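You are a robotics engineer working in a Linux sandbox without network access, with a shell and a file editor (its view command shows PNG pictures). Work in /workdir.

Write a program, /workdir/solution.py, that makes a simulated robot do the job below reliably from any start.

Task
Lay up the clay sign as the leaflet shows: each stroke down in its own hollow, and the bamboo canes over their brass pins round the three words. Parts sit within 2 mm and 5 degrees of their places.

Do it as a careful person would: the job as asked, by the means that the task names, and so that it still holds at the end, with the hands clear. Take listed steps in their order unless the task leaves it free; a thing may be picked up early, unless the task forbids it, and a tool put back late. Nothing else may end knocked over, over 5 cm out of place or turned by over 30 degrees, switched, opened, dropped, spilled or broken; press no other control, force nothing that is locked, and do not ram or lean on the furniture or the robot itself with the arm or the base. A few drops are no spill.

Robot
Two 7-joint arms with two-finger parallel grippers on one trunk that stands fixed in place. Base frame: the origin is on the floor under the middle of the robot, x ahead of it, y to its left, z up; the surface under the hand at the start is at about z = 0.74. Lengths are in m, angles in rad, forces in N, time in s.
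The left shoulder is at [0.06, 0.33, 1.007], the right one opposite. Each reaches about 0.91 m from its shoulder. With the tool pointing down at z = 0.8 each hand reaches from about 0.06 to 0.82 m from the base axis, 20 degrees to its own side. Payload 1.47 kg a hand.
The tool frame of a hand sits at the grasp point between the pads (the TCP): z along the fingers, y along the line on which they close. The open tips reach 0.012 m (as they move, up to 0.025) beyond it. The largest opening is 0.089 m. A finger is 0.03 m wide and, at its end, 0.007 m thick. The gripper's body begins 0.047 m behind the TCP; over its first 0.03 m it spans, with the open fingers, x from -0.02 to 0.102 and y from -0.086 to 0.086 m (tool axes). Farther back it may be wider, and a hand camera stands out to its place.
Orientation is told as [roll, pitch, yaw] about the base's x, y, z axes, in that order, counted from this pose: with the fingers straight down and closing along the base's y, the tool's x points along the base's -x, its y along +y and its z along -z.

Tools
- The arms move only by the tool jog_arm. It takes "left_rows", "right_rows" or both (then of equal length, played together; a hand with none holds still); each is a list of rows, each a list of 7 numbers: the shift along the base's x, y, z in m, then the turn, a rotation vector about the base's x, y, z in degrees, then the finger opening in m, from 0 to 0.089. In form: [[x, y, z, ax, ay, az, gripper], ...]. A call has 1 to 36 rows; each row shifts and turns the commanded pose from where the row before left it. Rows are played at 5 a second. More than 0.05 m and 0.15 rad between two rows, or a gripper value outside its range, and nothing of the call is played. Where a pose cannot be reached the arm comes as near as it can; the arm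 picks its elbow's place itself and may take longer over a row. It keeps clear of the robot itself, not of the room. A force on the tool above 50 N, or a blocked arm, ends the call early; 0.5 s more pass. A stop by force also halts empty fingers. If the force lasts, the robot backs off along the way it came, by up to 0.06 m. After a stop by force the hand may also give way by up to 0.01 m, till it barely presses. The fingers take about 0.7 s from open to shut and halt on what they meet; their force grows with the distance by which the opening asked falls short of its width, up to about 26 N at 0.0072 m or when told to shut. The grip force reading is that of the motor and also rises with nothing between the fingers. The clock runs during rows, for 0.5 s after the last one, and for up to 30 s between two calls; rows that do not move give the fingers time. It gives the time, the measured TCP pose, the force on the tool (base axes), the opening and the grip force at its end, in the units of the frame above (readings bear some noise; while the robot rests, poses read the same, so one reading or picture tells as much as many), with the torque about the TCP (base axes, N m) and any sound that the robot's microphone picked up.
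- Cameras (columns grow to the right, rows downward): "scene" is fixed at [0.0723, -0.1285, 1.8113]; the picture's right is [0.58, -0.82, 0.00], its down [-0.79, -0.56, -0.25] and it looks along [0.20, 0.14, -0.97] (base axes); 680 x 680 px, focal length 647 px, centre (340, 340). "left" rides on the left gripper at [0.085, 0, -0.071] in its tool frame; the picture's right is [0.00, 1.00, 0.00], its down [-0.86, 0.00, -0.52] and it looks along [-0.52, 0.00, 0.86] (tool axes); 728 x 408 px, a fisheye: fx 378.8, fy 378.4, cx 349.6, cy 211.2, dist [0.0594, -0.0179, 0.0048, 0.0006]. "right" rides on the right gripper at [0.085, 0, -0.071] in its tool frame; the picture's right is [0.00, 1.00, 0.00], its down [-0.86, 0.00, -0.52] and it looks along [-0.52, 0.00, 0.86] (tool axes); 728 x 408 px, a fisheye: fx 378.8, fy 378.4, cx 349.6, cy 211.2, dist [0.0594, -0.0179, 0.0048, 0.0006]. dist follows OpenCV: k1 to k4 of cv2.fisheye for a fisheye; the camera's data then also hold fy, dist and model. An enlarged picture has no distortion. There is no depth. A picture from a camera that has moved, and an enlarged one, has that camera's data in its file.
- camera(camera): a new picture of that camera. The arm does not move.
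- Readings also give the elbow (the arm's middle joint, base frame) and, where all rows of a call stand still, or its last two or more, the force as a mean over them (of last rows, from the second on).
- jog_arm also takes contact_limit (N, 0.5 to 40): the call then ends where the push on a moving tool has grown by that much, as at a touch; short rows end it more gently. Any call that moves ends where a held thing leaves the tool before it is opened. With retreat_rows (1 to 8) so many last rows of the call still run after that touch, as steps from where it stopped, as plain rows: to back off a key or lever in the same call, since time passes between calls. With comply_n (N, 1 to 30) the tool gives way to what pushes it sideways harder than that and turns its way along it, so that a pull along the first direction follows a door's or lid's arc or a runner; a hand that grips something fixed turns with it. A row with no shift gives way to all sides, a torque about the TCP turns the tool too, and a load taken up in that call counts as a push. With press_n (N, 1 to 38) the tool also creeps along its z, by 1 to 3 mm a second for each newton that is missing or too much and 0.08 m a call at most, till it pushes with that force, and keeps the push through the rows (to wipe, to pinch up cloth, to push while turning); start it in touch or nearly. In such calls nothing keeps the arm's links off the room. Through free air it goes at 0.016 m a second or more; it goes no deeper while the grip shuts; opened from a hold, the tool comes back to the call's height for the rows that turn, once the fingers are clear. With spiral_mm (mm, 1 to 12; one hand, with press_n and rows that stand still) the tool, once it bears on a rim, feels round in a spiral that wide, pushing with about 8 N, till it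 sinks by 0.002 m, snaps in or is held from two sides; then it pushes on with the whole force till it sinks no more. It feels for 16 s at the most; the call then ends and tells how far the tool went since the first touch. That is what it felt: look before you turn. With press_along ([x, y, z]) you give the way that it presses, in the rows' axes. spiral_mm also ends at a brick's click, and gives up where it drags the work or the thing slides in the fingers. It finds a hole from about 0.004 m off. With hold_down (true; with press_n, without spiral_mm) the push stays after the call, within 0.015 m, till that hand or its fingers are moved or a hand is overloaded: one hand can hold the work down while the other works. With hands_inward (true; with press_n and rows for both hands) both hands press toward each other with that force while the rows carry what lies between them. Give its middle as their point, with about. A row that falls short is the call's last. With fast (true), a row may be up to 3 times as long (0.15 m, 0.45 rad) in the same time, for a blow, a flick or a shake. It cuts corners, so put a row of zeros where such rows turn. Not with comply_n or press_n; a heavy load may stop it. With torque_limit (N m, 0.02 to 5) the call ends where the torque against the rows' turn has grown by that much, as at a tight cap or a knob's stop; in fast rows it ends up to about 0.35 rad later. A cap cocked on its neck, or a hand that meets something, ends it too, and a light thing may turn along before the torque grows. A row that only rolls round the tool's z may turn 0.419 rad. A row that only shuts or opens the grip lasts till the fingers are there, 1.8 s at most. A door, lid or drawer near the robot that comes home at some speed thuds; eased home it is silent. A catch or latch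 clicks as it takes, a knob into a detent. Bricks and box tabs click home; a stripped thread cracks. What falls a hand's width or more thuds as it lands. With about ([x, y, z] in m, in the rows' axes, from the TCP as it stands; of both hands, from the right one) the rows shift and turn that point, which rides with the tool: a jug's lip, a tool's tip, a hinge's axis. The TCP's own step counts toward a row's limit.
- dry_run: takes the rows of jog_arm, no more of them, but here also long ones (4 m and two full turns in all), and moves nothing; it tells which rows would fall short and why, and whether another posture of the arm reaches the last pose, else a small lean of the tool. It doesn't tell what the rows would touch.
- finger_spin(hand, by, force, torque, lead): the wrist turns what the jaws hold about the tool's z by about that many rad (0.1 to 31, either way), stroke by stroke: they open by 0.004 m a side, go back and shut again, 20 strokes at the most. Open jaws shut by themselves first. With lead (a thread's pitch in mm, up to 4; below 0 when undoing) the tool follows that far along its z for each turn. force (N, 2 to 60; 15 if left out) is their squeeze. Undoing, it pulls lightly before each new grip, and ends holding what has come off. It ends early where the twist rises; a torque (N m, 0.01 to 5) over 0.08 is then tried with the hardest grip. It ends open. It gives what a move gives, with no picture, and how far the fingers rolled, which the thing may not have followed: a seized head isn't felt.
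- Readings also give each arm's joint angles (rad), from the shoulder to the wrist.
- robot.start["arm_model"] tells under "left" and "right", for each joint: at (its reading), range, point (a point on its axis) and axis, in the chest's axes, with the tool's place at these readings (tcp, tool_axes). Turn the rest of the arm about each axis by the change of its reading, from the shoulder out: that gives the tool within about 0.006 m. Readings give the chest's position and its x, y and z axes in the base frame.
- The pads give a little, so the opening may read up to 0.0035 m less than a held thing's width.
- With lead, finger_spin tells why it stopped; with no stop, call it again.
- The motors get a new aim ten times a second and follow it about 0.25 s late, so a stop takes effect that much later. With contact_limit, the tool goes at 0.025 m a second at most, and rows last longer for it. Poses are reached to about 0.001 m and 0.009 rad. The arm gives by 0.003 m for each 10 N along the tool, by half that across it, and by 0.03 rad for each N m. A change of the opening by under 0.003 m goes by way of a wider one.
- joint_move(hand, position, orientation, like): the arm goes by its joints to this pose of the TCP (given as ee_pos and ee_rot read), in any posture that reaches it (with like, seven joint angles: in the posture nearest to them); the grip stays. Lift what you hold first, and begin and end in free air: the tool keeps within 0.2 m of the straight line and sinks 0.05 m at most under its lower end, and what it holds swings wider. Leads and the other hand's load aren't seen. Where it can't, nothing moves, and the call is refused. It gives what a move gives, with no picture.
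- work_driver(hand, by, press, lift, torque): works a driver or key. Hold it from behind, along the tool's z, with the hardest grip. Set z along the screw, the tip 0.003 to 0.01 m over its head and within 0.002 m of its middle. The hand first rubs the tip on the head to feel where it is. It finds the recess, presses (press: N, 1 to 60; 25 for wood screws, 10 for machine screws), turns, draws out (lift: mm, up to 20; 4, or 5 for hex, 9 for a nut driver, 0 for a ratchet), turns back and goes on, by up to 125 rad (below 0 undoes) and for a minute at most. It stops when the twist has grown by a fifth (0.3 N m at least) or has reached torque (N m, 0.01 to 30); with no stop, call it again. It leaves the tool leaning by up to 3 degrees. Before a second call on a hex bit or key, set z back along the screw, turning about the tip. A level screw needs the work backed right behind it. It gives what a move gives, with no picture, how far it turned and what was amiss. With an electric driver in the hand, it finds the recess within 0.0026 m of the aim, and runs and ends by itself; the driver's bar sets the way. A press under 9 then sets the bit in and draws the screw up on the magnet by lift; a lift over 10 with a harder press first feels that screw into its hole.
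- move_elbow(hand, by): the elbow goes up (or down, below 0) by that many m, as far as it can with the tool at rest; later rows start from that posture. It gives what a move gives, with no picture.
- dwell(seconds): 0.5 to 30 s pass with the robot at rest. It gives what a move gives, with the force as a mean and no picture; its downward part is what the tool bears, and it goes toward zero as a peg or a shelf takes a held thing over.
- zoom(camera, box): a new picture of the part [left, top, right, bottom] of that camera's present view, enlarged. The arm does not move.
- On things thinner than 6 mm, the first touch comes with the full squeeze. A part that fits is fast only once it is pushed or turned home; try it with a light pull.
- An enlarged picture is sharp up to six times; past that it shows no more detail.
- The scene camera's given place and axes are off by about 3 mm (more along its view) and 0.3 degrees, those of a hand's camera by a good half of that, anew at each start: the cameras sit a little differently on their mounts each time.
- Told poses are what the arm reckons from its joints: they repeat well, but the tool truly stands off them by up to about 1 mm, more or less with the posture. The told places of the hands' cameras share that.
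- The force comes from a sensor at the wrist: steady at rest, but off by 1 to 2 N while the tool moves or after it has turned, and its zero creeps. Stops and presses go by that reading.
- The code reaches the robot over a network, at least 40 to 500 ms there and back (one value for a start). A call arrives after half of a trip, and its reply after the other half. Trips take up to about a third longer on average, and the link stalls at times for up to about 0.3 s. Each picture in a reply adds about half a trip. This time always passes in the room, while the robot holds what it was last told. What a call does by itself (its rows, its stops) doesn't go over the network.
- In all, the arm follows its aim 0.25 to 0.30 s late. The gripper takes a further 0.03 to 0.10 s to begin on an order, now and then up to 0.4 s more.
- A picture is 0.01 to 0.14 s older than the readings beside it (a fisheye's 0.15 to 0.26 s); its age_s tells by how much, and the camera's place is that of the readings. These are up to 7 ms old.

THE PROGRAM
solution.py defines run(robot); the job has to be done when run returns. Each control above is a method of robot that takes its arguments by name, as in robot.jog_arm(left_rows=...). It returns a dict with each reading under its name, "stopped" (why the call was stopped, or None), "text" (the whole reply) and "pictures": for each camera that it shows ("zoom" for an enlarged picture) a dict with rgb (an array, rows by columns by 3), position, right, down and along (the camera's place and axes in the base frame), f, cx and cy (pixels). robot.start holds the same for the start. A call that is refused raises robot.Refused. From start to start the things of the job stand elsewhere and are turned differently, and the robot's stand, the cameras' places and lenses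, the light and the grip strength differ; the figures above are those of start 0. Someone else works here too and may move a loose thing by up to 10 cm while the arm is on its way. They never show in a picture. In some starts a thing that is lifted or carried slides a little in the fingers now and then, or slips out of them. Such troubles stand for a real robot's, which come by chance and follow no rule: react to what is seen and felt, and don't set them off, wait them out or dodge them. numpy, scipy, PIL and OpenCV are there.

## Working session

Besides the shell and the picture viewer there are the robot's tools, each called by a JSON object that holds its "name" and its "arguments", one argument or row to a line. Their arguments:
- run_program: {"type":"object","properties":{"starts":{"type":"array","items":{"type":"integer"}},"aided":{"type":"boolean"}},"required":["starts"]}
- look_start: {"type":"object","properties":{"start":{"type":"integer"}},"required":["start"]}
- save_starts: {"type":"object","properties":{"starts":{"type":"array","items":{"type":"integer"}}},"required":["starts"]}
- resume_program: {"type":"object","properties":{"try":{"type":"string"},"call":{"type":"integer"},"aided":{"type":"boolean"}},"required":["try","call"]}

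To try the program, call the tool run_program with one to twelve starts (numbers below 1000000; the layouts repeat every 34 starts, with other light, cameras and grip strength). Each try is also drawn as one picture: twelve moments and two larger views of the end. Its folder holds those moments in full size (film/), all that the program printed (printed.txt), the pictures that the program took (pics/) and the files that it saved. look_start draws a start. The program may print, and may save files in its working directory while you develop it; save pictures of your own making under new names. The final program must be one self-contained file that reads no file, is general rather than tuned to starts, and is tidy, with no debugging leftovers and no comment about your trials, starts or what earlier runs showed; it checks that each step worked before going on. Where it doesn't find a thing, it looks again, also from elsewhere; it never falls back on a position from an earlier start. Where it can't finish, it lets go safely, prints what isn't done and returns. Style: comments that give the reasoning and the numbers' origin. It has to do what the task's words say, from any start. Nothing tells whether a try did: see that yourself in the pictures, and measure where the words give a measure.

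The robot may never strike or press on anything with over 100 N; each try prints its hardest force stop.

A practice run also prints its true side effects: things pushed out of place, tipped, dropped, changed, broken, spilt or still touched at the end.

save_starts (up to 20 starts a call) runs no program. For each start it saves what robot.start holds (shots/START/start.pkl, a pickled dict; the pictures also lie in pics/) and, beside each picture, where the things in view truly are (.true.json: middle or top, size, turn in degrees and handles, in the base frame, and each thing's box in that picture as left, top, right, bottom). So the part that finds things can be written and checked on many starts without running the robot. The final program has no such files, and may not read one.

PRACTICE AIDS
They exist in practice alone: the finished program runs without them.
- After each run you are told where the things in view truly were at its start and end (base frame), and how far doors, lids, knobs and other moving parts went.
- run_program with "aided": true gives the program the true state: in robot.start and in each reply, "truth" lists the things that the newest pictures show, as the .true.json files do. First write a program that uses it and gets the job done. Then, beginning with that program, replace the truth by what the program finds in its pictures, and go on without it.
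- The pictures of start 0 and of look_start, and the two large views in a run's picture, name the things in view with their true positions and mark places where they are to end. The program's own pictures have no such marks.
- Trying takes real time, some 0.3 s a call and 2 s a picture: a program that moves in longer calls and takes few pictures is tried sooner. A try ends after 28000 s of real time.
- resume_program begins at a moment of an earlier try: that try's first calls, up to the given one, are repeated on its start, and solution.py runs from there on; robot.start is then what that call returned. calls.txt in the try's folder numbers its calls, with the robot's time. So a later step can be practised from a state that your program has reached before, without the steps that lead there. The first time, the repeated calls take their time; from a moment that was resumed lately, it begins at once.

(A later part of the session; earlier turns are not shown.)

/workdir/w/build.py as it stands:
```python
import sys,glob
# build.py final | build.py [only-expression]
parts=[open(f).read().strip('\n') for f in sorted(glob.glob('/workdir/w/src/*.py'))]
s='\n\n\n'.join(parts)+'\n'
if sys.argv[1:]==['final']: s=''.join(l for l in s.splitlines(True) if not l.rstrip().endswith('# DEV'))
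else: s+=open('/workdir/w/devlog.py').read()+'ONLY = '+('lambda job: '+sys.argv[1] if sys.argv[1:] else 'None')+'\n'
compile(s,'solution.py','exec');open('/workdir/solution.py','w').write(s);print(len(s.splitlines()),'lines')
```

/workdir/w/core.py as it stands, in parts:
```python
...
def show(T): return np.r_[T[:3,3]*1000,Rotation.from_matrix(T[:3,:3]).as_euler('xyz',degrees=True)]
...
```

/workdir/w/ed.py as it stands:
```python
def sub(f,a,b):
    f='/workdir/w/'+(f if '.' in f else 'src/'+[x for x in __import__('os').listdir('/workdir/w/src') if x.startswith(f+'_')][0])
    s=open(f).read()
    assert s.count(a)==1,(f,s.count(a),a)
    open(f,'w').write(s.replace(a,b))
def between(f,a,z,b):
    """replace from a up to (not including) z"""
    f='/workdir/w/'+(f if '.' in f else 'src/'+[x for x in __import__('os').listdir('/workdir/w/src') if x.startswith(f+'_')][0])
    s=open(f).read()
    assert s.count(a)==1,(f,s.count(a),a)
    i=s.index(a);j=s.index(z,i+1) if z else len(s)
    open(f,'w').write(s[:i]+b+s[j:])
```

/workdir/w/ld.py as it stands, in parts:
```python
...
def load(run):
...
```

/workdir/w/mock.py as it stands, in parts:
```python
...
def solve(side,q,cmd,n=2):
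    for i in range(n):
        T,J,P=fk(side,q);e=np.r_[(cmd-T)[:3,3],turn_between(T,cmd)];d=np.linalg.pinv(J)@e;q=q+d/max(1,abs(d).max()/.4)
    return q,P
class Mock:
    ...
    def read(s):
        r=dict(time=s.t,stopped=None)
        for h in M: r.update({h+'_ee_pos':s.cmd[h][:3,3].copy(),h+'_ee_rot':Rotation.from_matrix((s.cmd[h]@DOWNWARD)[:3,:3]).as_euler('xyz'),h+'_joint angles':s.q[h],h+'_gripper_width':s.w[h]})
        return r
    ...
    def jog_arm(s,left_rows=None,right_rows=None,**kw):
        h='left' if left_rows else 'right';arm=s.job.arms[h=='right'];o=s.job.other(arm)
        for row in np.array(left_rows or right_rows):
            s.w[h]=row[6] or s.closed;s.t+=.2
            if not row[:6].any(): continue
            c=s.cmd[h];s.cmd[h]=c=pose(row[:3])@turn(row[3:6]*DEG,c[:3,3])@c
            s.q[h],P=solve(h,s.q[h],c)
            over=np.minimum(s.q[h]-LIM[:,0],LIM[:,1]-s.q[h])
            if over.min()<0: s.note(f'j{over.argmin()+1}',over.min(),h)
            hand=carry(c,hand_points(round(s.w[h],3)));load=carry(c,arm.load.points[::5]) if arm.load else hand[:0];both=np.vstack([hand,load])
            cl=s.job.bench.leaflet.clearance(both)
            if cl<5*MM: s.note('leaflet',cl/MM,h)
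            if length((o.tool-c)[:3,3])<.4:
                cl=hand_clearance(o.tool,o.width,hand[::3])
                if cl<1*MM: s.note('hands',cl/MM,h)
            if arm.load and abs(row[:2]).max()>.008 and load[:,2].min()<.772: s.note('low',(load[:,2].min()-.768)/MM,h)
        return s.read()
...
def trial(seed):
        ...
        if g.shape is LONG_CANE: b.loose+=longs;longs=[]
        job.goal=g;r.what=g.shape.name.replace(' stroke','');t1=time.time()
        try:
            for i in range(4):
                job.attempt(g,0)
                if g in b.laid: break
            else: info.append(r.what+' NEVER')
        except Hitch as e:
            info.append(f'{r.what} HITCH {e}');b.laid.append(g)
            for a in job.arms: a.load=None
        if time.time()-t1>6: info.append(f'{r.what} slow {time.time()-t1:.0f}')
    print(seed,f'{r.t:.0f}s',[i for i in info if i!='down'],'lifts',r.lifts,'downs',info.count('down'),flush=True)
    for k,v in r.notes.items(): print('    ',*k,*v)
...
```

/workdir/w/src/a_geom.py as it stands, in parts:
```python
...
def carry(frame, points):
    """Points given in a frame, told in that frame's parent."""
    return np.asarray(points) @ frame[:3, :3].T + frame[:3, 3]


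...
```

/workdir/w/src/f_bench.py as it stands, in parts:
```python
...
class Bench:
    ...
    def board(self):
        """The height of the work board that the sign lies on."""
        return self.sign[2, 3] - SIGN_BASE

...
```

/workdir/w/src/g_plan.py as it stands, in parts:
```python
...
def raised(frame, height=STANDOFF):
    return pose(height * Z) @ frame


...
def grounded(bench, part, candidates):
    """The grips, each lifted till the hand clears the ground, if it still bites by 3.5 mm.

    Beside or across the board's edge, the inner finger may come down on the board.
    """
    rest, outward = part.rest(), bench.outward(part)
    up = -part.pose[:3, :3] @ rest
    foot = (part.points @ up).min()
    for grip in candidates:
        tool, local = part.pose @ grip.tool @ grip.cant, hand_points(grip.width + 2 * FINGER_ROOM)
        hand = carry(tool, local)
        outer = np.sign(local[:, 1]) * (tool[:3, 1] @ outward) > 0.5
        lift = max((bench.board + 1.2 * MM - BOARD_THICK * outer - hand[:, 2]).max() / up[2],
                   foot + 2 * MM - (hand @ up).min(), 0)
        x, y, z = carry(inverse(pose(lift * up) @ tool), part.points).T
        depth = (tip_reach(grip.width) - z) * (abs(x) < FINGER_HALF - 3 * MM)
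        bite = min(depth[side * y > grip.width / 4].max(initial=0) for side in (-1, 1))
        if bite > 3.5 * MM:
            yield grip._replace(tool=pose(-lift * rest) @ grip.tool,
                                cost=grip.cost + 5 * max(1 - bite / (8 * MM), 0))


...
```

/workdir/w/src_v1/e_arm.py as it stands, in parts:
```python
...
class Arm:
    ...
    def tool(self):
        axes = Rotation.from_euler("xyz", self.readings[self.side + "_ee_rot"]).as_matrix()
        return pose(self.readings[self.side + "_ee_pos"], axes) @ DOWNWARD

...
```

```bash
cd /workdir/w && export OMP_NUM_THREADS=1 OPENBLAS_NUM_THREADS=1; time python mock.py "[1,9,12,14,21,22,24]"; cat devlog.py lg.py kin.py t23.py | head -150
```

```text
1 370s ['short blue lean 5/5', 'short blue lean 5/5', 'short blue lean 5/5', 'short blue NEVER'] lifts 5 downs 4
9 410s ['short blue lean 5/5', 'short blue lean 5/5', 'short blue lean 5/5', 'short blue NEVER', 'short cane HITCH neither hand can reach it', 'short cane slow 7'] lifts 7 downs 7
12 308s ['long green HITCH neither hand can reach it'] lifts 8 downs 0
14 385s ['short red lean 20/0', 'drop red lean 5/5', 'drop red lean 5/5', 'drop red lean 5/5', 'drop red NEVER', 'drop red slow 9'] lifts 8 downs 5
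21 385s ['drop red lean 10/10', 'drop red lean 10/10', 'drop red lean 10/10', 'drop red NEVER', 'drop red slow 8'] lifts 11 downs 4
22 331s ['short green HITCH neither hand can reach it', 'short blue slow 11'] lifts 10 downs 0
24 342s ['short green HITCH neither hand can reach it', 'short cane lean 20/0', 'short cane HITCH neither hand can reach it', 'short cane slow 6'] lifts 12 downs 1

import pickle, time, warnings
warnings.filterwarnings('ignore', 'Gimbal')
class Enough(Exception): pass
np.set_printoptions(suppress=True, linewidth=250, precision=1, legacy='1.25')
DEVS = dict(n=0, kept=[], truth=[], worst=0.9)
class Shown(np.ndarray):
    def __str__(s): return '[' + ' '.join(f'{v:.1f}'.replace('-0.0', '0').removesuffix('.0') for v in s) + ']'
def show(T): return np.r_[T[:3,3]*1000, Rotation.from_matrix(T[:3,:3]).as_euler('xyz', degrees=True)].view(Shown)
def moved(arm, frame):
    new = inverse(arm.tool) @ frame
    return np.r_[(new - arm.load.pose)[:3, 3] / MM, turn_between(arm.load.pose, new) / DEG].view(Shown)
def log(*a):
    if 'job' in DEVS: print(f"{DEVS['job'].arms[0].readings['time']:.0f}", *a, file=DEVS['log'], flush=True)
def picture_number(): return f"#{DEVS['n']}"
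def SKIP(goal):
    if ONLY is None: return False
    if 'only' not in DEVS: DEVS['only'] = ONLY(DEVS['job'])
    return not any(o in goal.shape.name for o in DEVS['only'])
def log_posture(arm):
    q = np.array(arm.readings[arm.side + '_joint angles'])
    if max(abs(q[2]), abs(q[4])) > DEVS['worst'] + 0.3 or abs(q[6]) > 2.95:
        DEVS['worst'] = max(abs(q[2]), abs(q[4]), DEVS['worst']); log('posture', arm.side, q.view(Shown), show(arm.tool @ DOWNWARD), f'spin {arm.spin(arm.tool) / DEG:.0f}')
def begin(robot, job):
    import builtins
    DEVS['job'] = job; DEVS['t'] = time.time(); DEVS['log'] = open('log.txt', 'w'); DEVS['track'] = []
    def pr(*a, **k):
        if k: return builtins.print(*a, **k)
        log('!!!', *a)
        if 'looking again' not in str(a[0]): builtins.print(*[str(x)[:130] for x in a])
        DEVS['hitches'] = DEVS.get('hitches', 0) + 1
        if DEVS['hitches'] == 14: raise Enough
    globals()['print'] = pr
    class R:
        Refused = robot.Refused
        def __getattr__(s, k):
            f = getattr(robot, k)
            def g(**kw):
                r = f(**kw)
                if k in ('camera', 'zoom'):
                    DEVS['n'] += 1
                    if r.get('truth'): DEVS['truth'] = r['truth']
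                DEVS['track'].append((k, kw, {a: b for a, b in r.items() if a not in ('pictures', 'truth')}))
                if 'sound' in r['text'] or 'thud' in r['text']: log('SOUND', [l for l in r['text'].split('\n') if 'sound' in l or 'thud' in l])
                return r
            return g
    for arm in job.arms: arm.robot = R()
    old = Arm.view
    def view(self, picture):
        v = old(self, picture); v.meta = ({k: picture[k] for k in picture if k != 'rgb'}, v.pose, self.wood, self.tool, self.width, DEVS['n']); return v
    Arm.view = view
def log_part(tag, part, quiet=False):
    P = carry(part.pose, part.shape.points); lo, hi = part.shape.points.min(0), part.shape.points.max(0); c = carry(part.pose, (lo + hi) / 2)
    T = [t for t in DEVS['truth'] if part.shape.colour in t['name']]
    err = ''
    if T:
        t = min(T, key=lambda t: length(t['centre'] - c)); e = (c - t['centre']) / MM
        if length(e) < 30: err = f"err {e.view(Shown)} tilt {t['tilt']}"
    if not quiet or not part.upright: log(tag, part.shape.name if quiet else '', show(part.pose), err, picture_number())
def true_offset(part):
    lo, hi = part.shape.points.min(0), part.shape.points.max(0); c = carry(part.pose, (lo + hi) / 2)
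    T = [t for t in DEVS['truth'] if part.shape.colour in t['name']]
    if T:
        t = min(T, key=lambda t: length(t['centre'] - c))
        if length(t['centre'] - c) < 0.03: return t, t['centre'] - c
    return None, None
def true_slide(arm):
    t, e = true_offset(Part(arm.load.shape, arm.tool @ arm.load.pose))
    return f"true {(e @ arm.tool[:3, :3] / MM).view(Shown)} tilt {t['tilt']}" if t else ''
def keep(tag, part, views, **more):
    job = DEVS.get('job')
    if job: DEVS['kept'].append(dict(tag=tag, shape=part and part.shape.name, pose=part and part.pose, views=[(v.meta, [(s.pose, s.solid.points, s.depth) for s in v.screens]) for v in views], sign=job.bench.sign,
        parts=[(p.shape.name, p.pose) for p in job.bench.parts()], hands=[(a.tool, a.width) for a in job.arms], time=job.arms[0].readings['time'], truth=DEVS['truth'], **more))
def finish():
    pickle.dump(DEVS['kept'], open('kept.pkl', 'wb')); pickle.dump(DEVS['track'], open('track.pkl', 'wb'))
    DEVS['hitches'] = 99; print('real', round(time.time() - DEVS['t']), 'cpu', round(time.process_time()), 'pictures', DEVS['n'])
import sys,re
# lg.py run name [maxlines]: log sections of one part
r,s=sys.argv[1].split('.');on=False;n=0
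for l in open(f'/workdir/runs/{int(r):03d}_start{s}/log.txt'):
    if '=====' in l: on=sys.argv[2] in l
    if on and not re.search('lacks|straightened|posture|elbow|doubt',l) and int(l.split()[0])>=int((sys.argv[4:] or [0])[0]):
        print(l.rstrip().replace(' stroke','').replace('; looking again','')[:135]);n+=1
        if n>=int((sys.argv[3:] or [99])[0]): break
from vk import *
st=pickle.load(open('/workdir/shots/15/start.pkl','rb'))
def fk(side,q):
    m=st['arm_model'][side];T=np.eye(4);J=[]
    for p,a,at,x in zip(m['point'],m['axis'],m['at'],q):
        J.append((carry(T,p),T[:3,:3]@a));T=T@turn(unit(np.array(a,float))*(x-at),np.array(p))
    tool=T@pose(m['tcp'],Rotation.from_matrix(np.array(m['tool_axes']).T).as_matrix())
    Jm=np.array([np.r_[np.cross(a,tool[:3,3]-p),a] for p,a in J]).T
    return pose(st['chest position'])@tool,Jm
def follow(side,q,rows,W=np.ones(7),pull=0,rest=None):
    q=np.array(q,float);cmd=fk(side,q)[0]
    for row in rows:
      for h in range(2):
        cmd=pose(row[:3]/2)@turn(row[3:6]*DEG/2,cmd[:3,3])@cmd
        for i in range(2):
            T,J=fk(side,q);e=np.r_[(cmd-T)[:3,3],turn_between(T,cmd)]
            P=W[:,None]*np.linalg.pinv(J*W);q=q+P@e
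            if pull and not i: q=q+pull*(np.eye(7)-P@J)@(rest-q)
    return q
if __name__=='__main__':
  print(st['arm_model']['left']['range'],st['arm_model']['left']['axis'],st['arm_model']['right']['axis'])
  T=pickle.load(open(folder('9.15')+'/track.pkl','rb'));prev=None;n=0
  for k,kw,r in T:
    if k!='jog_arm': continue
    side='left' if 'left_rows' in kw else 'right';rows=np.array(kw[side+'_rows'])
    if prev and not r['stopped'] and abs(rows[:,:3]).sum()>0.15 and n<22:
        q0=np.array(prev[side+'_joint angles']);q1=np.array(r[side+'_joint angles']);n+=1
        print(side[0],len(rows),q0,q1,follow(side,q0,rows)-q1)
    prev=r
from core import *
import json
def truth(s):
    T={}
    for f in glob.glob(f'/workdir/shots/{s}/pics/*.true.json'):
        j=json.load(open(f))
        for t in (j if isinstance(j,list) else j.get('things',j)):
            T[t['name'],tuple(t['centre'])]=t
    return list(T.values())
if __name__=='__main__':
  print(truth(24)[3])
  for s in range(34):
    out=[]
    for t in truth(s):
        c=np.array(t['centre']);d=np.hypot(c[0]-.06,abs(c[1])-.33)
        if d<0.235: out.append(f"{t['name'][:12]} {d:.3f} ({c[0]:.2f},{c[1]:.2f}) t{t['tilt']}")
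    if out: print(s,len(truth(s)),out)
real	1m18.824s
user	2m34.848s
sys	0m0.751s
```

```bash
cd /workdir/w && cat core.py | head -20 && cat > e10.py <<'EOF'
from ed import *
sub('mock.py',"""            s.q[h],P=solve(h,s.q[h],c)
""","""            if kw.get('contact_limit') and arm.load:
                low=s.job.bench.board-carry(c,arm.load.points)[:,2].min()
                if low>0: s.cmd[h]=raised(c,low);return s.read()
            s.q[h],P=solve(h,s.q[h],c)
""")
sub('mock.py',"""            info.append(f'{r.what} HITCH {e}');b.laid.append(g)
""","""            info.append(f'{r.what} HITCH {e} {show(job.dbg.pose)} sign {c}');b.laid.append(g)
""")
sub('mock.py',"""    info=[]
""","""    info=[]
    oldp=job.pick
    def pick(part,goal,f):
        job.dbg=part;return oldp(part,goal,f)
    job.pick=pick
""")
EOF
python e10.py; export OMP_NUM_THREADS=1 OPENBLAS_NUM_THREADS=1; time python mock.py "[1,9,12,14,21,22,24]"
```

```text
import glob
for f in sorted(glob.glob('/workdir/w/src/*.py')): exec(compile(open(f).read(),f,'exec'))
exec(open('/workdir/w/devlog.py').read())
np.set_printoptions(suppress=True,linewidth=200,precision=2)
from ld import load,mont
def show(T): return np.r_[T[:3,3]*1000,Rotation.from_matrix(T[:3,:3]).as_euler('xyz',degrees=True)]
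def draw(v,shape,frame,reach=0.5*MM,crop=True,size=500,wood=None):
    im=np.clip(v.rgb,0,255).astype(np.uint8).copy()
    P,N,G=part_gaps(shape,frame,v,reach) if isinstance(shape,Shape) else rim_gaps(frame,v,reach)
    if not len(P): return cv2.resize(im,(size,size))
    u=v.project(P);um=v.project(P+N*np.nan_to_num(G)[:,None])
    c=(u.min(0)+u.max(0))/2;r=np.ptp(u,axis=0).max()/2*1.15+8
    if not crop: c=v.size/2;r=v.size.max()/2
    s=size/2/r;M=np.array([[s,0,size/2-s*c[0]],[0,s,size/2-s*c[1]]])
    im=cv2.warpAffine(im,M,(size,size),flags=cv2.INTER_CUBIC)
    for a,b,g in zip(u*s+M[:,2],um*s+M[:,2],G):
        cv2.circle(im,tuple(np.int32(a*16)),18,(255,0,255) if np.isnan(g) else (255,255,255),-1,cv2.LINE_AA,4)
        if np.isfinite(g): cv2.circle(im,tuple(np.int32(b*16)),14,(255,140,0),-1,cv2.LINE_AA,4)
    return im
def wood_of(pic):
9 413s [] lifts 7 downs 4
1 346s ['short blue slow 7'] lifts 5 downs 1
12 308s ['long green HITCH neither hand can reach it [793. 360. 747.   0.   0. 110.] sign [0.575, 0.11, 0.756]'] lifts 8 downs 0
14 365s ['short red lean 20/0', 'drop red slow 6'] lifts 8 downs 2
21 355s ['drop red slow 7'] lifts 11 downs 1
22 331s ['short green HITCH neither hand can reach it [788.01 444.   747.     0.     0.   108.  ] sign [0.525, 0.16, 0.756]', 'short blue slow 8'] lifts 10 downs 0
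24 356s ['short green HITCH neither hand can reach it [721.99 458.   747.     0.     0.   -49.  ] sign [0.525, 0.21, 0.756]', 'short cane lean 20/0'] lifts 12 downs 1
real	1m11.749s
user	2m9.625s
sys	0m1.133s
```

```bash
cd /workdir/w && cat > e11.py <<'EOF'
from ed import *
sub('g',"""    Beside or across the board's edge, the inner finger may come down on the board.
""","""    Beside or across the board's edge, the inner finger may come down on the board;
    only from the leaflet on backward is there surely none.
""")
sub('g',"""        outer = np.sign(local[:, 1]) * (tool[:3, 1] @ outward) > 0.5
""","""        outer = ((np.sign(local[:, 1]) * (tool[:3, 1] @ outward) > 0.5)
                 | (hand[:, 0] > bench.leaflet.front + 0.02))
""")
EOF
python e11.py; export OMP_NUM_THREADS=1 OPENBLAS_NUM_THREADS=1; time python mock.py "list(range(34))"; python build.py
```

```text
0 344s [] lifts 9 downs 1
1 349s [] lifts 6 downs 1
2 313s [] lifts 4 downs 0
3 321s [] lifts 10 downs 0
4 359s [] lifts 5 downs 0
5 313s ['drop red slow 6'] lifts 6 downs 0
7 306s [] lifts 2 downs 0
6 332s [] lifts 8 downs 0
8 301s [] lifts 5 downs 0
10 310s [] lifts 5 downs 0
9 413s [] lifts 7 downs 4
12 340s ['long green lean 20/0'] lifts 10 downs 1
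11 314s ['drop red slow 6'] lifts 5 downs 0
13 328s [] lifts 4 downs 0
14 365s ['short red lean 20/0', 'drop red slow 6'] lifts 8 downs 2
15 320s ['short red lean 11/5'] lifts 4 downs 1
17 316s [] lifts 3 downs 1
16 346s ['short green lean 21/5', 'angled blue lean 10/0'] lifts 13 downs 2
18 311s [] lifts 4 downs 0
19 332s ['drop red lean 10/0'] lifts 7 downs 1
20 322s [] lifts 7 downs 0
21 355s ['drop red slow 7'] lifts 11 downs 1
22 373s ['short green lean 25/15', 'short blue slow 8'] lifts 9 downs 1
23 335s ['curved blue lean 10/10'] lifts 7 downs 1
25 337s [] lifts 9 downs 1
24 385s ['short green lean 22/20', 'short cane lean 20/0'] lifts 13 downs 2
26 331s [] lifts 7 downs 0
27 351s [] lifts 4 downs 3
     short red j4 l pick.travel -0.06 [ 222  395  823    0    0 -167]
28 318s [] lifts 7 downs 0
29 375s [] lifts 12 downs 0
30 322s ['drop red slow 8'] lifts 8 downs 0
31 326s [] lifts 6 downs 0
32 313s [] lifts 7 downs 0
33 320s ['short red lean 20/0'] lifts 5 downs 1
2066 lines
real	4m27.722s
user	8m47.088s
sys	0m1.427s
```

{"name": "run_program", "arguments": {
  "starts": [58,56,50,63,103,55,30,26,13,6,28,0],
  "aided": true
}}

```text
start 58: the program ran to its end; ended at 896 s after 491 calls; force stops 0; side effects: none; picture: runs/013_start58/film.png
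truly, at the start (base frame, m): three-square sign middle [0.525, 0.21, 0.756], turned -90.0 degrees; long straight green stroke middle [0.383, 0.553, 0.753], turned 90.0 degrees; angled green stroke middle [0.554, 0.507, 0.753], turned -108.0 degrees; short straight green stroke middle [0.722, 0.458, 0.747], turned -49.0 degrees; hooked blue stroke middle [0.464, -0.086, 0.753], turned 87.0 degrees; angled blue stroke middle [0.299, 0.557, 0.753], turned -170.0 degrees; short blue stroke middle [0.418, -0.199, 0.75], turned -98.0 degrees; curved blue stroke middle [0.463, 0.578, 0.753], turned -137.0 degrees; drop red stroke middle [0.47, -0.205, 0.747], turned 0.0 degrees; short red stroke middle [0.399, 0.625, 0.745], turned 0.0 degrees; long curved red stroke middle [0.58, -0.069, 0.753], turned -125.0 degrees; curved red stroke middle [0.344, -0.211, 0.747], turned 176.0 degrees; short bamboo cane middle [0.276, 0.388, 0.751], turned -100.0 degrees; short bamboo cane middle [0.41, 0.21, 0.753], turned -90.0 degrees; short bamboo cane middle [0.404, -0.025, 0.753], turned 13.0 degrees; short bamboo cane middle [0.264, -0.09, 0.746], turned -98.0 degrees
truly, at the end (base frame, m): three-square sign middle [0.527, 0.21, 0.756], turned -90.0 degrees; long straight green stroke middle [0.537, 0.337, 0.76], turned 90.0 degrees; angled green stroke middle [0.514, 0.344, 0.76], turned -90.0 degrees; short straight green stroke middle [0.514, 0.301, 0.76], turned 90.0 degrees; hooked blue stroke middle [0.526, 0.215, 0.76], turned -90.0 degrees; angled blue stroke middle [0.525, 0.236, 0.76], turned -90.0 degrees; short blue stroke middle [0.549, 0.184, 0.76], turned -90.0 degrees; curved blue stroke middle [0.513, 0.181, 0.76], turned -89.0 degrees; drop red stroke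 middle [0.538, 0.114, 0.76], turned -90.0 degrees; short red stroke middle [0.547, 0.054, 0.76], turned -90.0 degrees; long curved red stroke middle [0.529, 0.102, 0.76], turned -90.0 degrees; curved red stroke middle [0.505, 0.059, 0.76], turned -90.0 degrees; short bamboo cane middle [0.528, 0.148, 0.76], turned 0.0 degrees; short bamboo cane middle [0.527, 0.4, 0.76], turned 0.0 degrees; short bamboo cane middle [0.527, 0.274, 0.76], turned 0.0 degrees; short bamboo cane middle [0.527, 0.021, 0.76], turned 0.0 degrees
real 1107 cpu 70 pictures 138
The sign is laid up.

start 56: the program ran to its end; ended at 708 s after 397 calls; force stops 0; side effects: none; picture: runs/013_start56/film.png
truly, at the start (base frame, m): three-square sign middle [0.525, 0.16, 0.756], turned -90.0 degrees; long straight green stroke middle [0.622, 0.421, 0.753], turned 98.0 degrees; angled green stroke middle [0.515, 0.474, 0.753], turned 172.0 degrees; short straight green stroke middle [0.788, 0.444, 0.747], turned 108.0 degrees; hooked blue stroke middle [0.46, -0.148, 0.753], turned 114.0 degrees; angled blue stroke middle [0.416, 0.543, 0.753], turned 91.0 degrees; short blue stroke middle [0.423, -0.255, 0.745], turned -173.0 degrees; curved blue stroke middle [0.605, 0.484, 0.753], turned 53.0 degrees; drop red stroke middle [0.507, -0.239, 0.753], turned -171.0 degrees; short red stroke middle [0.315, 0.448, 0.753], turned 31.0 degrees; long curved red stroke middle [0.58, -0.119, 0.753], turned -125.0 degrees; curved red stroke middle [0.299, -0.257, 0.75], turned 142.0 degrees; short bamboo cane middle [0.362, 0.44, 0.753], turned -93.0 degrees; short bamboo cane middle [0.41, 0.16, 0.753], turned -90.0 degrees; short bamboo cane middle [0.41, 0.015, 0.753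], turned -90.0 degrees; short bamboo cane middle [0.35, -0.225, 0.753], turned 93.0 degrees
truly, at the end (base frame, m): three-square sign middle [0.528, 0.16, 0.756], turned -90.0 degrees; long straight green stroke middle [0.537, 0.286, 0.76], turned 90.0 degrees; angled green stroke middle [0.516, 0.293, 0.76], turned -90.0 degrees; short straight green stroke middle [0.515, 0.251, 0.76], turned -90.0 degrees; hooked blue stroke middle [0.527, 0.165, 0.76], turned -89.0 degrees; angled blue stroke middle [0.525, 0.186, 0.76], turned -90.0 degrees; short blue stroke middle [0.55, 0.134, 0.76], turned -90.0 degrees; curved blue stroke middle [0.514, 0.131, 0.76], turned -91.0 degrees; drop red stroke middle [0.538, 0.063, 0.76], turned -89.0 degrees; short red stroke middle [0.547, 0.003, 0.761], turned -90.0 degrees; long curved red stroke middle [0.529, 0.052, 0.76], turned -90.0 degrees; curved red stroke middle [0.505, 0.008, 0.761], turned -90.0 degrees; short bamboo cane middle [0.527, 0.349, 0.76], turned -180.0 degrees; short bamboo cane middle [0.527, 0.222, 0.76], turned 0.0 degrees; short bamboo cane middle [0.527, 0.097, 0.76], turned 0.0 degrees; short bamboo cane middle [0.528, -0.029, 0.761], turned 0.0 degrees
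real 929 cpu 47 pictures 113
The sign is laid up.

start 50: the program ran to its end; ended at 782 s after 402 calls; force stops 0; side effects: none; picture: runs/013_start50/film.png
truly, at the start (base frame, m): three-square sign middle [0.525, 0.21, 0.756], turned -90.0 degrees; long straight green stroke middle [0.466, 0.542, 0.753], turned -107.0 degrees; angled green stroke middle [0.419, 0.476, 0.753], turned 41.0 degrees; short straight green stroke middle [0.278, 0.356, 0.751], turned 156.0 degrees; hooked blue stroke middle [0.315, -0.092, 0.753], turned -143.0 degrees; angled blue stroke middle [0.278, 0.467, 0.751], turned 4.0 degrees; short blue stroke middle [0.485, -0.169, 0.753], turned 144.0 degrees; curved blue stroke middle [0.614, 0.548, 0.753], turned 170.0 degrees; drop red stroke middle [0.46, -0.084, 0.753], turned -10.0 degrees; short red stroke middle [0.527, 0.54, 0.753], turned 93.0 degrees; long curved red stroke middle [0.58, -0.069, 0.753], turned -125.0 degrees; curved red stroke middle [0.49, -0.242, 0.747], turned -149.0 degrees; short bamboo cane middle [0.41, 0.355, 0.753], turned -90.0 degrees; short bamboo cane middle [0.29, 0.176, 0.753], turned -88.0 degrees; short bamboo cane middle [0.41, 0.065, 0.753], turned -90.0 degrees; short bamboo cane middle [0.338, -0.2, 0.752], turned 56.0 degrees
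truly, at the end (base frame, m): three-square sign middle [0.526, 0.209, 0.756], turned -90.0 degrees; long straight green stroke middle [0.535, 0.336, 0.76], turned -90.0 degrees; angled green stroke middle [0.513, 0.343, 0.76], turned -90.0 degrees; short straight green stroke middle [0.514, 0.301, 0.76], turned 90.0 degrees; hooked blue stroke middle [0.525, 0.214, 0.761], turned -89.0 degrees; angled blue stroke middle [0.524, 0.235, 0.761], turned -90.0 degrees; short blue stroke middle [0.548, 0.184, 0.761], turned -90.0 degrees; curved blue stroke middle [0.512, 0.181, 0.761], turned -90.0 degrees; drop red stroke middle [0.536, 0.113, 0.761], turned -90.0 degrees; short red stroke middle [0.546, 0.053, 0.761], turned -90.0 degrees; long curved red stroke middle [0.528, 0.102, 0.761], turned -90.0 degrees; curved red stroke middle [0.503, 0.058, 0.761], turned -91.0 degrees; short bamboo cane middle [0.525, 0.399, 0.76], turned 0.0 degrees; short bamboo cane middle [0.526, 0.146, 0.761], turned -180.0 degrees; short bamboo cane middle [0.526, 0.273, 0.76], turned 0.0 degrees; short bamboo cane middle [0.526, 0.021, 0.761], turned 0.0 degrees
real 981 cpu 53 pictures 116
The sign is laid up.

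start 63: the program ran to its end; ended at 673 s after 387 calls; force stops 0; side effects: none; picture: runs/013_start63/film.png
truly, at the start (base frame, m): three-square sign middle [0.575, 0.11, 0.756], turned -90.0 degrees; long straight green stroke middle [0.556, 0.485, 0.753], turned -81.0 degrees; angled green stroke middle [0.538, 0.369, 0.753], turned 47.0 degrees; short straight green stroke middle [0.624, 0.417, 0.753], turned 95.0 degrees; hooked blue stroke middle [0.426, -0.297, 0.752], turned -73.0 degrees; angled blue stroke middle [0.393, 0.476, 0.753], turned -97.0 degrees; short blue stroke middle [0.402, -0.193, 0.753], turned 48.0 degrees; curved blue stroke middle [0.741, 0.39, 0.747], turned 66.0 degrees; drop red stroke middle [0.491, -0.216, 0.753], turned 95.0 degrees; short red stroke middle [0.389, 0.411, 0.753], turned -6.0 degrees; long curved red stroke middle [0.63, -0.169, 0.753], turned -125.0 degrees; curved red stroke middle [0.608, -0.308, 0.749], turned 39.0 degrees; short bamboo cane middle [0.321, 0.24, 0.746], turned 93.0 degrees; short bamboo cane middle [0.473, 0.269, 0.753], turned -96.0 degrees; short bamboo cane middle [0.46, -0.035, 0.753], turned -90.0 degrees; short bamboo cane middle [0.381, -0.146, 0.753], turned 176.0 degrees
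truly, at the end (base frame, m): three-square sign middle [0.577, 0.11, 0.756], turned -90.0 degrees; long straight green stroke middle [0.587, 0.236, 0.76], turned -90.0 degrees; angled green stroke middle [0.566, 0.243, 0.76], turned -90.0 degrees; short straight green stroke middle [0.565, 0.201, 0.76], turned 90.0 degrees; hooked blue stroke middle [0.576, 0.115, 0.76], turned -90.0 degrees; angled blue stroke middle [0.575, 0.136, 0.76], turned -90.0 degrees; short blue stroke middle [0.599, 0.084, 0.76], turned -90.0 degrees; curved blue stroke middle [0.563, 0.081, 0.76], turned -90.0 degrees; drop red stroke middle [0.587, 0.013, 0.76], turned -90.0 degrees; short red stroke middle [0.597, -0.046, 0.76], turned -90.0 degrees; long curved red stroke middle [0.578, 0.002, 0.76], turned -90.0 degrees; curved red stroke middle [0.554, -0.041, 0.76], turned -90.0 degrees; short bamboo cane middle [0.576, -0.079, 0.761], turned -180.0 degrees; short bamboo cane middle [0.577, 0.3, 0.76], turned -180.0 degrees; short bamboo cane middle [0.577, 0.173, 0.76], turned 0.0 degrees; short bamboo cane middle [0.577, 0.048, 0.76], turned 180.0 degrees
real 930 cpu 58 pictures 109
The sign is laid up.

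start 103: the program ran to its end; ended at 965 s after 460 calls; force stops 0; side effects: none; picture: runs/013_start103/film.png
truly, at the start (base frame, m): three-square sign middle [0.544, 0.135, 0.756], turned -89.0 degrees; long straight green stroke middle [0.565, 0.491, 0.753], turned 88.0 degrees; angled green stroke middle [0.752, 0.442, 0.747], turned 38.0 degrees; short straight green stroke middle [0.484, 0.394, 0.753], turned 143.0 degrees; hooked blue stroke middle [0.433, -0.165, 0.754], turned -100.0 degrees; angled blue stroke middle [0.639, 0.377, 0.751], turned 103.0 degrees; short blue stroke middle [0.428, -0.303, 0.745], turned 172.0 degrees; curved blue stroke middle [0.561, 0.408, 0.753], turned 49.0 degrees; drop red stroke middle [0.421, -0.054, 0.754], turned 118.0 degrees; short red stroke middle [0.341, 0.416, 0.753], turned 118.0 degrees; long curved red stroke middle [0.581, -0.169, 0.754], turned -125.0 degrees; curved red stroke middle [0.329, -0.178, 0.754], turned -77.0 degrees; short bamboo cane middle [0.446, 0.506, 0.753], turned -99.0 degrees; short bamboo cane middle [0.41, 0.11, 0.754], turned -90.0 degrees; short bamboo cane middle [0.54, -0.321, 0.747], turned -180.0 degrees; short bamboo cane middle [0.362, -0.118, 0.754], turned 1.0 degrees
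truly, at the end (base frame, m): three-square sign middle [0.544, 0.135, 0.756], turned -89.0 degrees; long straight green stroke middle [0.552, 0.261, 0.76], turned 91.0 degrees; angled green stroke middle [0.53, 0.268, 0.76], turned -88.0 degrees; short straight green stroke middle [0.53, 0.226, 0.76], turned 91.0 degrees; hooked blue stroke middle [0.543, 0.14, 0.76], turned -89.0 degrees; angled blue stroke middle [0.541, 0.161, 0.76], turned -89.0 degrees; short blue stroke middle [0.567, 0.11, 0.76], turned -89.0 degrees; curved blue stroke middle [0.531, 0.106, 0.76], turned -90.0 degrees; drop red stroke middle [0.557, 0.038, 0.76], turned -89.0 degrees; short red stroke middle [0.567, -0.022, 0.761], turned -89.0 degrees; long curved red stroke middle [0.548, 0.026, 0.76], turned -89.0 degrees; curved red stroke middle [0.524, -0.018, 0.761], turned -89.0 degrees; short bamboo cane middle [0.541, 0.324, 0.76], turned -179.0 degrees; short bamboo cane middle [0.544, 0.198, 0.76], turned 1.0 degrees; short bamboo cane middle [0.548, -0.054, 0.761], turned -179.0 degrees; short bamboo cane middle [0.545, 0.072, 0.76], turned 1.0 degrees
real 1016 cpu 69 pictures 129
The sign is laid up.

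start 55: the program ran to its end; ended at 857 s after 449 calls; force stops 0; side effects: none; picture: runs/013_start55/film.png
truly, at the start (base frame, m): three-square sign middle [0.475, 0.16, 0.756], turned -90.0 degrees; long straight green stroke middle [0.473, 0.458, 0.753], turned -163.0 degrees; angled green stroke middle [0.455, 0.574, 0.751], turned 88.0 degrees; short straight green stroke middle [0.617, 0.448, 0.747], turned -130.0 degrees; hooked blue stroke middle [0.412, -0.113, 0.754], turned 129.0 degrees; angled blue stroke middle [0.354, 0.41, 0.753], turned -159.0 degrees; short blue stroke middle [0.511, -0.202, 0.754], turned -102.0 degrees; curved blue stroke middle [0.631, 0.552, 0.747], turned 172.0 degrees; drop red stroke middle [0.364, -0.257, 0.744], turned -151.0 degrees; short red stroke middle [0.344, 0.516, 0.753], turned -102.0 degrees; long curved red stroke middle [0.444, -0.231, 0.754], turned -5.0 degrees; curved red stroke middle [0.357, -0.199, 0.754], turned -95.0 degrees; short bamboo cane middle [0.36, 0.305, 0.753], turned -90.0 degrees; short bamboo cane middle [0.36, 0.16, 0.753], turned -90.0 degrees; short bamboo cane middle [0.36, 0.015, 0.754], turned -90.0 degrees; short bamboo cane middle [0.256, -0.112, 0.754], turned 124.0 degrees
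truly, at the end (base frame, m): three-square sign middle [0.475, 0.158, 0.756], turned -90.0 degrees; long straight green stroke middle [0.485, 0.284, 0.76], turned 90.0 degrees; angled green stroke middle [0.463, 0.292, 0.76], turned -90.0 degrees; short straight green stroke middle [0.463, 0.25, 0.76], turned 90.0 degrees; hooked blue stroke middle [0.474, 0.163, 0.76], turned -90.0 degrees; angled blue stroke middle [0.473, 0.184, 0.76], turned -90.0 degrees; short blue stroke middle [0.498, 0.133, 0.76], turned -90.0 degrees; curved blue stroke middle [0.461, 0.13, 0.76], turned -90.0 degrees; drop red stroke middle [0.486, 0.062, 0.76], turned -90.0 degrees; short red stroke middle [0.494, 0.002, 0.76], turned -90.0 degrees; long curved red stroke middle [0.477, 0.051, 0.76], turned -90.0 degrees; curved red stroke middle [0.452, 0.007, 0.76], turned -90.0 degrees; short bamboo cane middle [0.476, 0.348, 0.76], turned 0.0 degrees; short bamboo cane middle [0.476, 0.222, 0.76], turned 0.0 degrees; short bamboo cane middle [0.475, 0.096, 0.76], turned 0.0 degrees; short bamboo cane middle [0.475, -0.03, 0.76], turned 180.0 degrees
real 1072 cpu 65 pictures 135
The sign is laid up.

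start 30: the program ran to its end; ended at 732 s after 362 calls; force stops 0; side effects: none; picture: runs/013_start30/film.png
truly, at the start (base frame, m): three-square sign middle [0.575, 0.11, 0.756], turned -90.0 degrees; long straight green stroke middle [0.575, 0.45, 0.753], turned -164.0 degrees; angled green stroke middle [0.55, 0.357, 0.753], turned -171.0 degrees; short straight green stroke middle [0.658, 0.382, 0.753], turned 26.0 degrees; hooked blue stroke middle [0.47, -0.218, 0.753], turned -116.0 degrees; angled blue stroke middle [0.463, 0.455, 0.753], turned -33.0 degrees; short blue stroke middle [0.412, -0.113, 0.753], turned -83.0 degrees; curved blue stroke middle [0.761, 0.467, 0.747], turned 165.0 degrees; drop red stroke middle [0.321, -0.037, 0.747], turned -107.0 degrees; short red stroke middle [0.366, 0.387, 0.753], turned 106.0 degrees; long curved red stroke middle [0.63, -0.169, 0.753], turned -125.0 degrees; curved red stroke middle [0.537, -0.132, 0.753], turned -171.0 degrees; short bamboo cane middle [0.46, 0.255, 0.753], turned -90.0 degrees; short bamboo cane middle [0.46, 0.11, 0.753], turned -90.0 degrees; short bamboo cane middle [0.46, -0.035, 0.753], turned -90.0 degrees; short bamboo cane middle [0.357, -0.205, 0.753], turned -90.0 degrees
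truly, at the end (base frame, m): three-square sign middle [0.578, 0.11, 0.756], turned -90.0 degrees; long straight green stroke middle [0.587, 0.236, 0.76], turned 90.0 degrees; angled green stroke middle [0.565, 0.243, 0.76], turned -90.0 degrees; short straight green stroke middle [0.565, 0.201, 0.76], turned 91.0 degrees; hooked blue stroke middle [0.576, 0.115, 0.76], turned -90.0 degrees; angled blue stroke middle [0.575, 0.136, 0.76], turned -90.0 degrees; short blue stroke middle [0.6, 0.085, 0.76], turned -90.0 degrees; curved blue stroke middle [0.564, 0.081, 0.76], turned -90.0 degrees; drop red stroke middle [0.588, 0.013, 0.76], turned -90.0 degrees; short red stroke middle [0.598, -0.046, 0.76], turned -90.0 degrees; long curved red stroke middle [0.58, 0.002, 0.76], turned -90.0 degrees; curved red stroke middle [0.555, -0.041, 0.76], turned -90.0 degrees; short bamboo cane middle [0.577, 0.299, 0.76], turned 0.0 degrees; short bamboo cane middle [0.577, 0.173, 0.76], turned 0.0 degrees; short bamboo cane middle [0.577, 0.047, 0.76], turned 0.0 degrees; short bamboo cane middle [0.578, -0.079, 0.76], turned 0.0 degrees
real 960 cpu 50 pictures 109
The sign is laid up.

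start 26: the program ran to its end; ended at 669 s after 413 calls; force stops 0; side effects: none; picture: runs/013_start26/film.png
truly, at the start (base frame, m): three-square sign middle [0.475, 0.11, 0.756], turned -90.0 degrees; long straight green stroke middle [0.627, 0.397, 0.747], turned -73.0 degrees; angled green stroke middle [0.606, 0.47, 0.75], turned -147.0 degrees; short straight green stroke middle [0.328, 0.415, 0.753], turned -106.0 degrees; hooked blue stroke middle [0.36, -0.166, 0.753], turned -94.0 degrees; angled blue stroke middle [0.404, 0.505, 0.754], turned -8.0 degrees; short blue stroke middle [0.394, -0.314, 0.747], turned -99.0 degrees; curved blue stroke middle [0.547, 0.39, 0.753], turned 133.0 degrees; drop red stroke middle [0.256, -0.215, 0.753], turned -31.0 degrees; short red stroke middle [0.249, 0.504, 0.753], turned 16.0 degrees; long curved red stroke middle [0.53, -0.169, 0.753], turned -125.0 degrees; curved red stroke middle [0.342, -0.315, 0.748], turned 30.0 degrees; short bamboo cane middle [0.36, 0.255, 0.753], turned -90.0 degrees; short bamboo cane middle [0.36, 0.11, 0.753], turned -90.0 degrees; short bamboo cane middle [0.288, -0.166, 0.753], turned 91.0 degrees; short bamboo cane middle [0.436, -0.246, 0.753], turned -166.0 degrees
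truly, at the end (base frame, m): three-square sign middle [0.476, 0.11, 0.756], turned -90.0 degrees; long straight green stroke middle [0.486, 0.237, 0.76], turned -90.0 degrees; angled green stroke middle [0.464, 0.244, 0.76], turned -90.0 degrees; short straight green stroke middle [0.464, 0.201, 0.76], turned -90.0 degrees; hooked blue stroke middle [0.475, 0.116, 0.76], turned -90.0 degrees; angled blue stroke middle [0.474, 0.136, 0.76], turned -89.0 degrees; short blue stroke middle [0.498, 0.084, 0.76], turned -89.0 degrees; curved blue stroke middle [0.462, 0.082, 0.76], turned -90.0 degrees; drop red stroke middle [0.486, 0.014, 0.76], turned -90.0 degrees; short red stroke middle [0.496, -0.046, 0.76], turned -90.0 degrees; long curved red stroke middle [0.478, 0.003, 0.76], turned -90.0 degrees; curved red stroke middle [0.453, -0.041, 0.76], turned -90.0 degrees; short bamboo cane middle [0.475, 0.299, 0.76], turned 0.0 degrees; short bamboo cane middle [0.476, 0.173, 0.76], turned 0.0 degrees; short bamboo cane middle [0.476, 0.048, 0.76], turned 180.0 degrees; short bamboo cane middle [0.476, -0.079, 0.76], turned -180.0 degrees
real 945 cpu 65 pictures 130
Not in place: short cane

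start 13: the program ran to its end; ended at 873 s after 486 calls; force stops 0; side effects: none; picture: runs/013_start13/film.png
truly, at the start (base frame, m): three-square sign middle [0.475, 0.16, 0.756], turned -90.0 degrees; long straight green stroke middle [0.38, 0.508, 0.753], turned 138.0 degrees; angled green stroke middle [0.487, 0.561, 0.751], turned -25.0 degrees; short straight green stroke middle [0.358, 0.338, 0.753], turned 62.0 degrees; hooked blue stroke middle [0.339, -0.24, 0.753], turned 150.0 degrees; angled blue stroke middle [0.463, 0.448, 0.753], turned 170.0 degrees; short blue stroke middle [0.491, -0.144, 0.753], turned -154.0 degrees; curved blue stroke middle [0.565, 0.501, 0.753], turned 136.0 degrees; drop red stroke middle [0.284, 0.082, 0.753], turned -173.0 degrees; short red stroke middle [0.253, 0.436, 0.753], turned -61.0 degrees; long curved red stroke middle [0.431, -0.229, 0.753], turned -103.0 degrees; curved red stroke middle [0.308, -0.073, 0.753], turned 27.0 degrees; short bamboo cane middle [0.357, 0.42, 0.753], turned -159.0 degrees; short bamboo cane middle [0.36, 0.16, 0.753], turned -90.0 degrees; short bamboo cane middle [0.36, 0.015, 0.753], turned -90.0 degrees; short bamboo cane middle [0.215, -0.157, 0.746], turned 89.0 degrees
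truly, at the end (base frame, m): three-square sign middle [0.477, 0.16, 0.756], turned -90.0 degrees; long straight green stroke middle [0.487, 0.285, 0.76], turned 90.0 degrees; angled green stroke middle [0.465, 0.292, 0.76], turned -90.0 degrees; short straight green stroke middle [0.465, 0.251, 0.76], turned 90.0 degrees; hooked blue stroke middle [0.476, 0.165, 0.76], turned -89.0 degrees; angled blue stroke middle [0.475, 0.185, 0.76], turned -90.0 degrees; short blue stroke middle [0.499, 0.134, 0.76], turned -4.0 degrees; curved blue stroke middle [0.463, 0.131, 0.76], turned -91.0 degrees; drop red stroke middle [0.488, 0.063, 0.76], turned -90.0 degrees; short red stroke middle [0.498, 0.003, 0.761], turned -89.0 degrees; long curved red stroke middle [0.48, 0.052, 0.76], turned -90.0 degrees; curved red stroke middle [0.455, 0.008, 0.761], turned -90.0 degrees; short bamboo cane middle [0.477, 0.349, 0.76], turned -180.0 degrees; short bamboo cane middle [0.477, 0.223, 0.76], turned 0.0 degrees; short bamboo cane middle [0.477, 0.097, 0.76], turned 0.0 degrees; short bamboo cane middle [0.479, -0.029, 0.761], turned -180.0 degrees
real 1052 cpu 97 pictures 140
The sign is laid up.

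start 6: the program ran to its end; ended at 745 s after 386 calls; force stops 0; side effects: none; picture: runs/013_start6/film.png
truly, at the start (base frame, m): three-square sign middle [0.525, 0.11, 0.756], turned -90.0 degrees; long straight green stroke middle [0.443, 0.487, 0.753], turned 161.0 degrees; angled green stroke middle [0.467, 0.363, 0.753], turned 157.0 degrees; short straight green stroke middle [0.68, 0.427, 0.747], turned 52.0 degrees; hooked blue stroke middle [0.384, -0.155, 0.753], turned 165.0 degrees; angled blue stroke middle [0.31, 0.501, 0.753], turned 112.0 degrees; short blue stroke middle [0.501, -0.303, 0.747], turned -30.0 degrees; curved blue stroke middle [0.286, 0.342, 0.753], turned -171.0 degrees; drop red stroke middle [0.337, -0.263, 0.753], turned -106.0 degrees; short red stroke middle [0.305, 0.435, 0.753], turned -110.0 degrees; long curved red stroke middle [0.58, -0.169, 0.753], turned -125.0 degrees; curved red stroke middle [0.319, -0.138, 0.753], turned -106.0 degrees; short bamboo cane middle [0.41, 0.255, 0.753], turned -90.0 degrees; short bamboo cane middle [0.41, 0.11, 0.753], turned -90.0 degrees; short bamboo cane middle [0.411, -0.268, 0.753], turned -132.0 degrees; short bamboo cane middle [0.265, 0.071, 0.746], turned 95.0 degrees
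truly, at the end (base frame, m): three-square sign middle [0.526, 0.11, 0.756], turned -90.0 degrees; long straight green stroke middle [0.535, 0.236, 0.76], turned 90.0 degrees; angled green stroke middle [0.514, 0.243, 0.76], turned -90.0 degrees; short straight green stroke middle [0.513, 0.201, 0.76], turned 90.0 degrees; hooked blue stroke middle [0.525, 0.115, 0.76], turned -90.0 degrees; angled blue stroke middle [0.523, 0.136, 0.76], turned -89.0 degrees; short blue stroke middle [0.548, 0.084, 0.76], turned -90.0 degrees; curved blue stroke middle [0.511, 0.081, 0.76], turned -89.0 degrees; drop red stroke middle [0.536, 0.013, 0.761], turned -89.0 degrees; short red stroke middle [0.545, -0.046, 0.761], turned -90.0 degrees; long curved red stroke middle [0.528, 0.002, 0.761], turned -90.0 degrees; curved red stroke middle [0.503, -0.041, 0.761], turned -90.0 degrees; short bamboo cane middle [0.526, 0.299, 0.76], turned 0.0 degrees; short bamboo cane middle [0.526, 0.173, 0.76], turned 0.0 degrees; short bamboo cane middle [0.525, -0.08, 0.761], turned -180.0 degrees; short bamboo cane middle [0.526, 0.047, 0.761], turned 180.0 degrees
real 887 cpu 53 pictures 112
The sign is laid up.

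start 28: the program ran to its end; ended at 884 s after 418 calls; force stops 0; side effects: none; picture: runs/013_start28/film.png
truly, at the start (base frame, m): three-square sign middle [0.475, 0.16, 0.756], turned -90.0 degrees; long straight green stroke middle [0.421, 0.459, 0.753], turned 46.0 degrees; angled green stroke middle [0.656, 0.545, 0.747], turned -34.0 degrees; short straight green stroke middle [0.368, 0.554, 0.753], turned 9.0 degrees; hooked blue stroke middle [0.352, -0.237, 0.753], turned 24.0 degrees; angled blue stroke middle [0.337, 0.481, 0.753], turned -107.0 degrees; short blue stroke middle [0.335, -0.096, 0.753], turned 58.0 degrees; curved blue stroke middle [0.487, 0.49, 0.753], turned -87.0 degrees; drop red stroke middle [0.515, -0.079, 0.753], turned 1.0 degrees; short red stroke middle [0.257, 0.469, 0.753], turned -10.0 degrees; long curved red stroke middle [0.435, -0.133, 0.753], turned -8.0 degrees; curved red stroke middle [0.423, -0.231, 0.753], turned -79.0 degrees; short bamboo cane middle [0.231, 0.248, 0.752], turned 107.0 degrees; short bamboo cane middle [0.36, 0.16, 0.753], turned -90.0 degrees; short bamboo cane middle [0.36, 0.015, 0.753], turned -90.0 degrees; short bamboo cane middle [0.256, -0.215, 0.753], turned -125.0 degrees
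truly, at the end (base frame, m): three-square sign middle [0.476, 0.16, 0.756], turned -90.0 degrees; long straight green stroke middle [0.485, 0.286, 0.76], turned -90.0 degrees; angled green stroke middle [0.464, 0.294, 0.76], turned -90.0 degrees; short straight green stroke middle [0.463, 0.251, 0.76], turned -90.0 degrees; hooked blue stroke middle [0.475, 0.165, 0.76], turned -90.0 degrees; angled blue stroke middle [0.474, 0.186, 0.76], turned -90.0 degrees; short blue stroke middle [0.498, 0.134, 0.76], turned -90.0 degrees; curved blue stroke middle [0.462, 0.132, 0.76], turned -90.0 degrees; drop red stroke middle [0.485, 0.064, 0.761], turned -90.0 degrees; short red stroke middle [0.495, 0.004, 0.761], turned -90.0 degrees; long curved red stroke middle [0.478, 0.053, 0.761], turned -90.0 degrees; curved red stroke middle [0.453, 0.008, 0.761], turned -89.0 degrees; short bamboo cane middle [0.225, 0.247, 0.751], turned 100.0 degrees; short bamboo cane middle [0.476, 0.349, 0.76], turned 0.0 degrees; short bamboo cane middle [0.475, 0.224, 0.76], turned 0.0 degrees; short bamboo cane middle [0.477, -0.029, 0.761], turned 180.0 degrees
real 923 cpu 60 pictures 127
Not in place: short cane

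start 0: the program ran to its end; ended at 635 s after 396 calls; force stops 0; side effects: none; picture: runs/013_start0/film.png
truly, at the start (base frame, m): three-square sign middle [0.475, 0.11, 0.756], turned -90.0 degrees; long straight green stroke middle [0.321, 0.448, 0.753], turned -16.0 degrees; angled green stroke middle [0.594, 0.472, 0.75], turned -37.0 degrees; short straight green stroke middle [0.639, 0.384, 0.747], turned 139.0 degrees; hooked blue stroke middle [0.36, -0.166, 0.754], turned -94.0 degrees; angled blue stroke middle [0.426, 0.37, 0.753], turned 22.0 degrees; short blue stroke middle [0.468, -0.27, 0.754], turned 13.0 degrees; curved blue stroke middle [0.515, 0.42, 0.753], turned 108.0 degrees; drop red stroke middle [0.265, -0.252, 0.754], turned 124.0 degrees; short red stroke middle [0.395, 0.478, 0.753], turned 106.0 degrees; long curved red stroke middle [0.388, -0.241, 0.754], turned 41.0 degrees; curved red stroke middle [0.282, -0.309, 0.747], turned -112.0 degrees; short bamboo cane middle [0.36, 0.255, 0.753], turned -90.0 degrees; short bamboo cane middle [0.36, 0.11, 0.753], turned -90.0 degrees; short bamboo cane middle [0.36, -0.035, 0.754], turned -90.0 degrees; short bamboo cane middle [0.262, -0.166, 0.754], turned 130.0 degrees
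truly, at the end (base frame, m): three-square sign middle [0.476, 0.11, 0.756], turned -90.0 degrees; long straight green stroke middle [0.485, 0.236, 0.76], turned -90.0 degrees; angled green stroke middle [0.465, 0.243, 0.76], turned -90.0 degrees; short straight green stroke middle [0.463, 0.2, 0.76], turned 90.0 degrees; hooked blue stroke middle [0.475, 0.115, 0.76], turned -90.0 degrees; angled blue stroke middle [0.474, 0.136, 0.76], turned -91.0 degrees; short blue stroke middle [0.498, 0.084, 0.76], turned -90.0 degrees; curved blue stroke middle [0.462, 0.081, 0.76], turned -91.0 degrees; drop red stroke middle [0.487, 0.013, 0.76], turned -90.0 degrees; short red stroke middle [0.495, -0.046, 0.76], turned -91.0 degrees; long curved red stroke middle [0.477, 0.002, 0.76], turned -90.0 degrees; curved red stroke middle [0.453, -0.042, 0.76], turned -90.0 degrees; short bamboo cane middle [0.476, 0.299, 0.76], turned 1.0 degrees; short bamboo cane middle [0.476, 0.173, 0.76], turned 0.0 degrees; short bamboo cane middle [0.476, 0.047, 0.76], turned 0.0 degrees; short bamboo cane middle [0.476, -0.08, 0.76], turned -180.0 degrees
real 832 cpu 64 pictures 120
The sign is laid up.
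```

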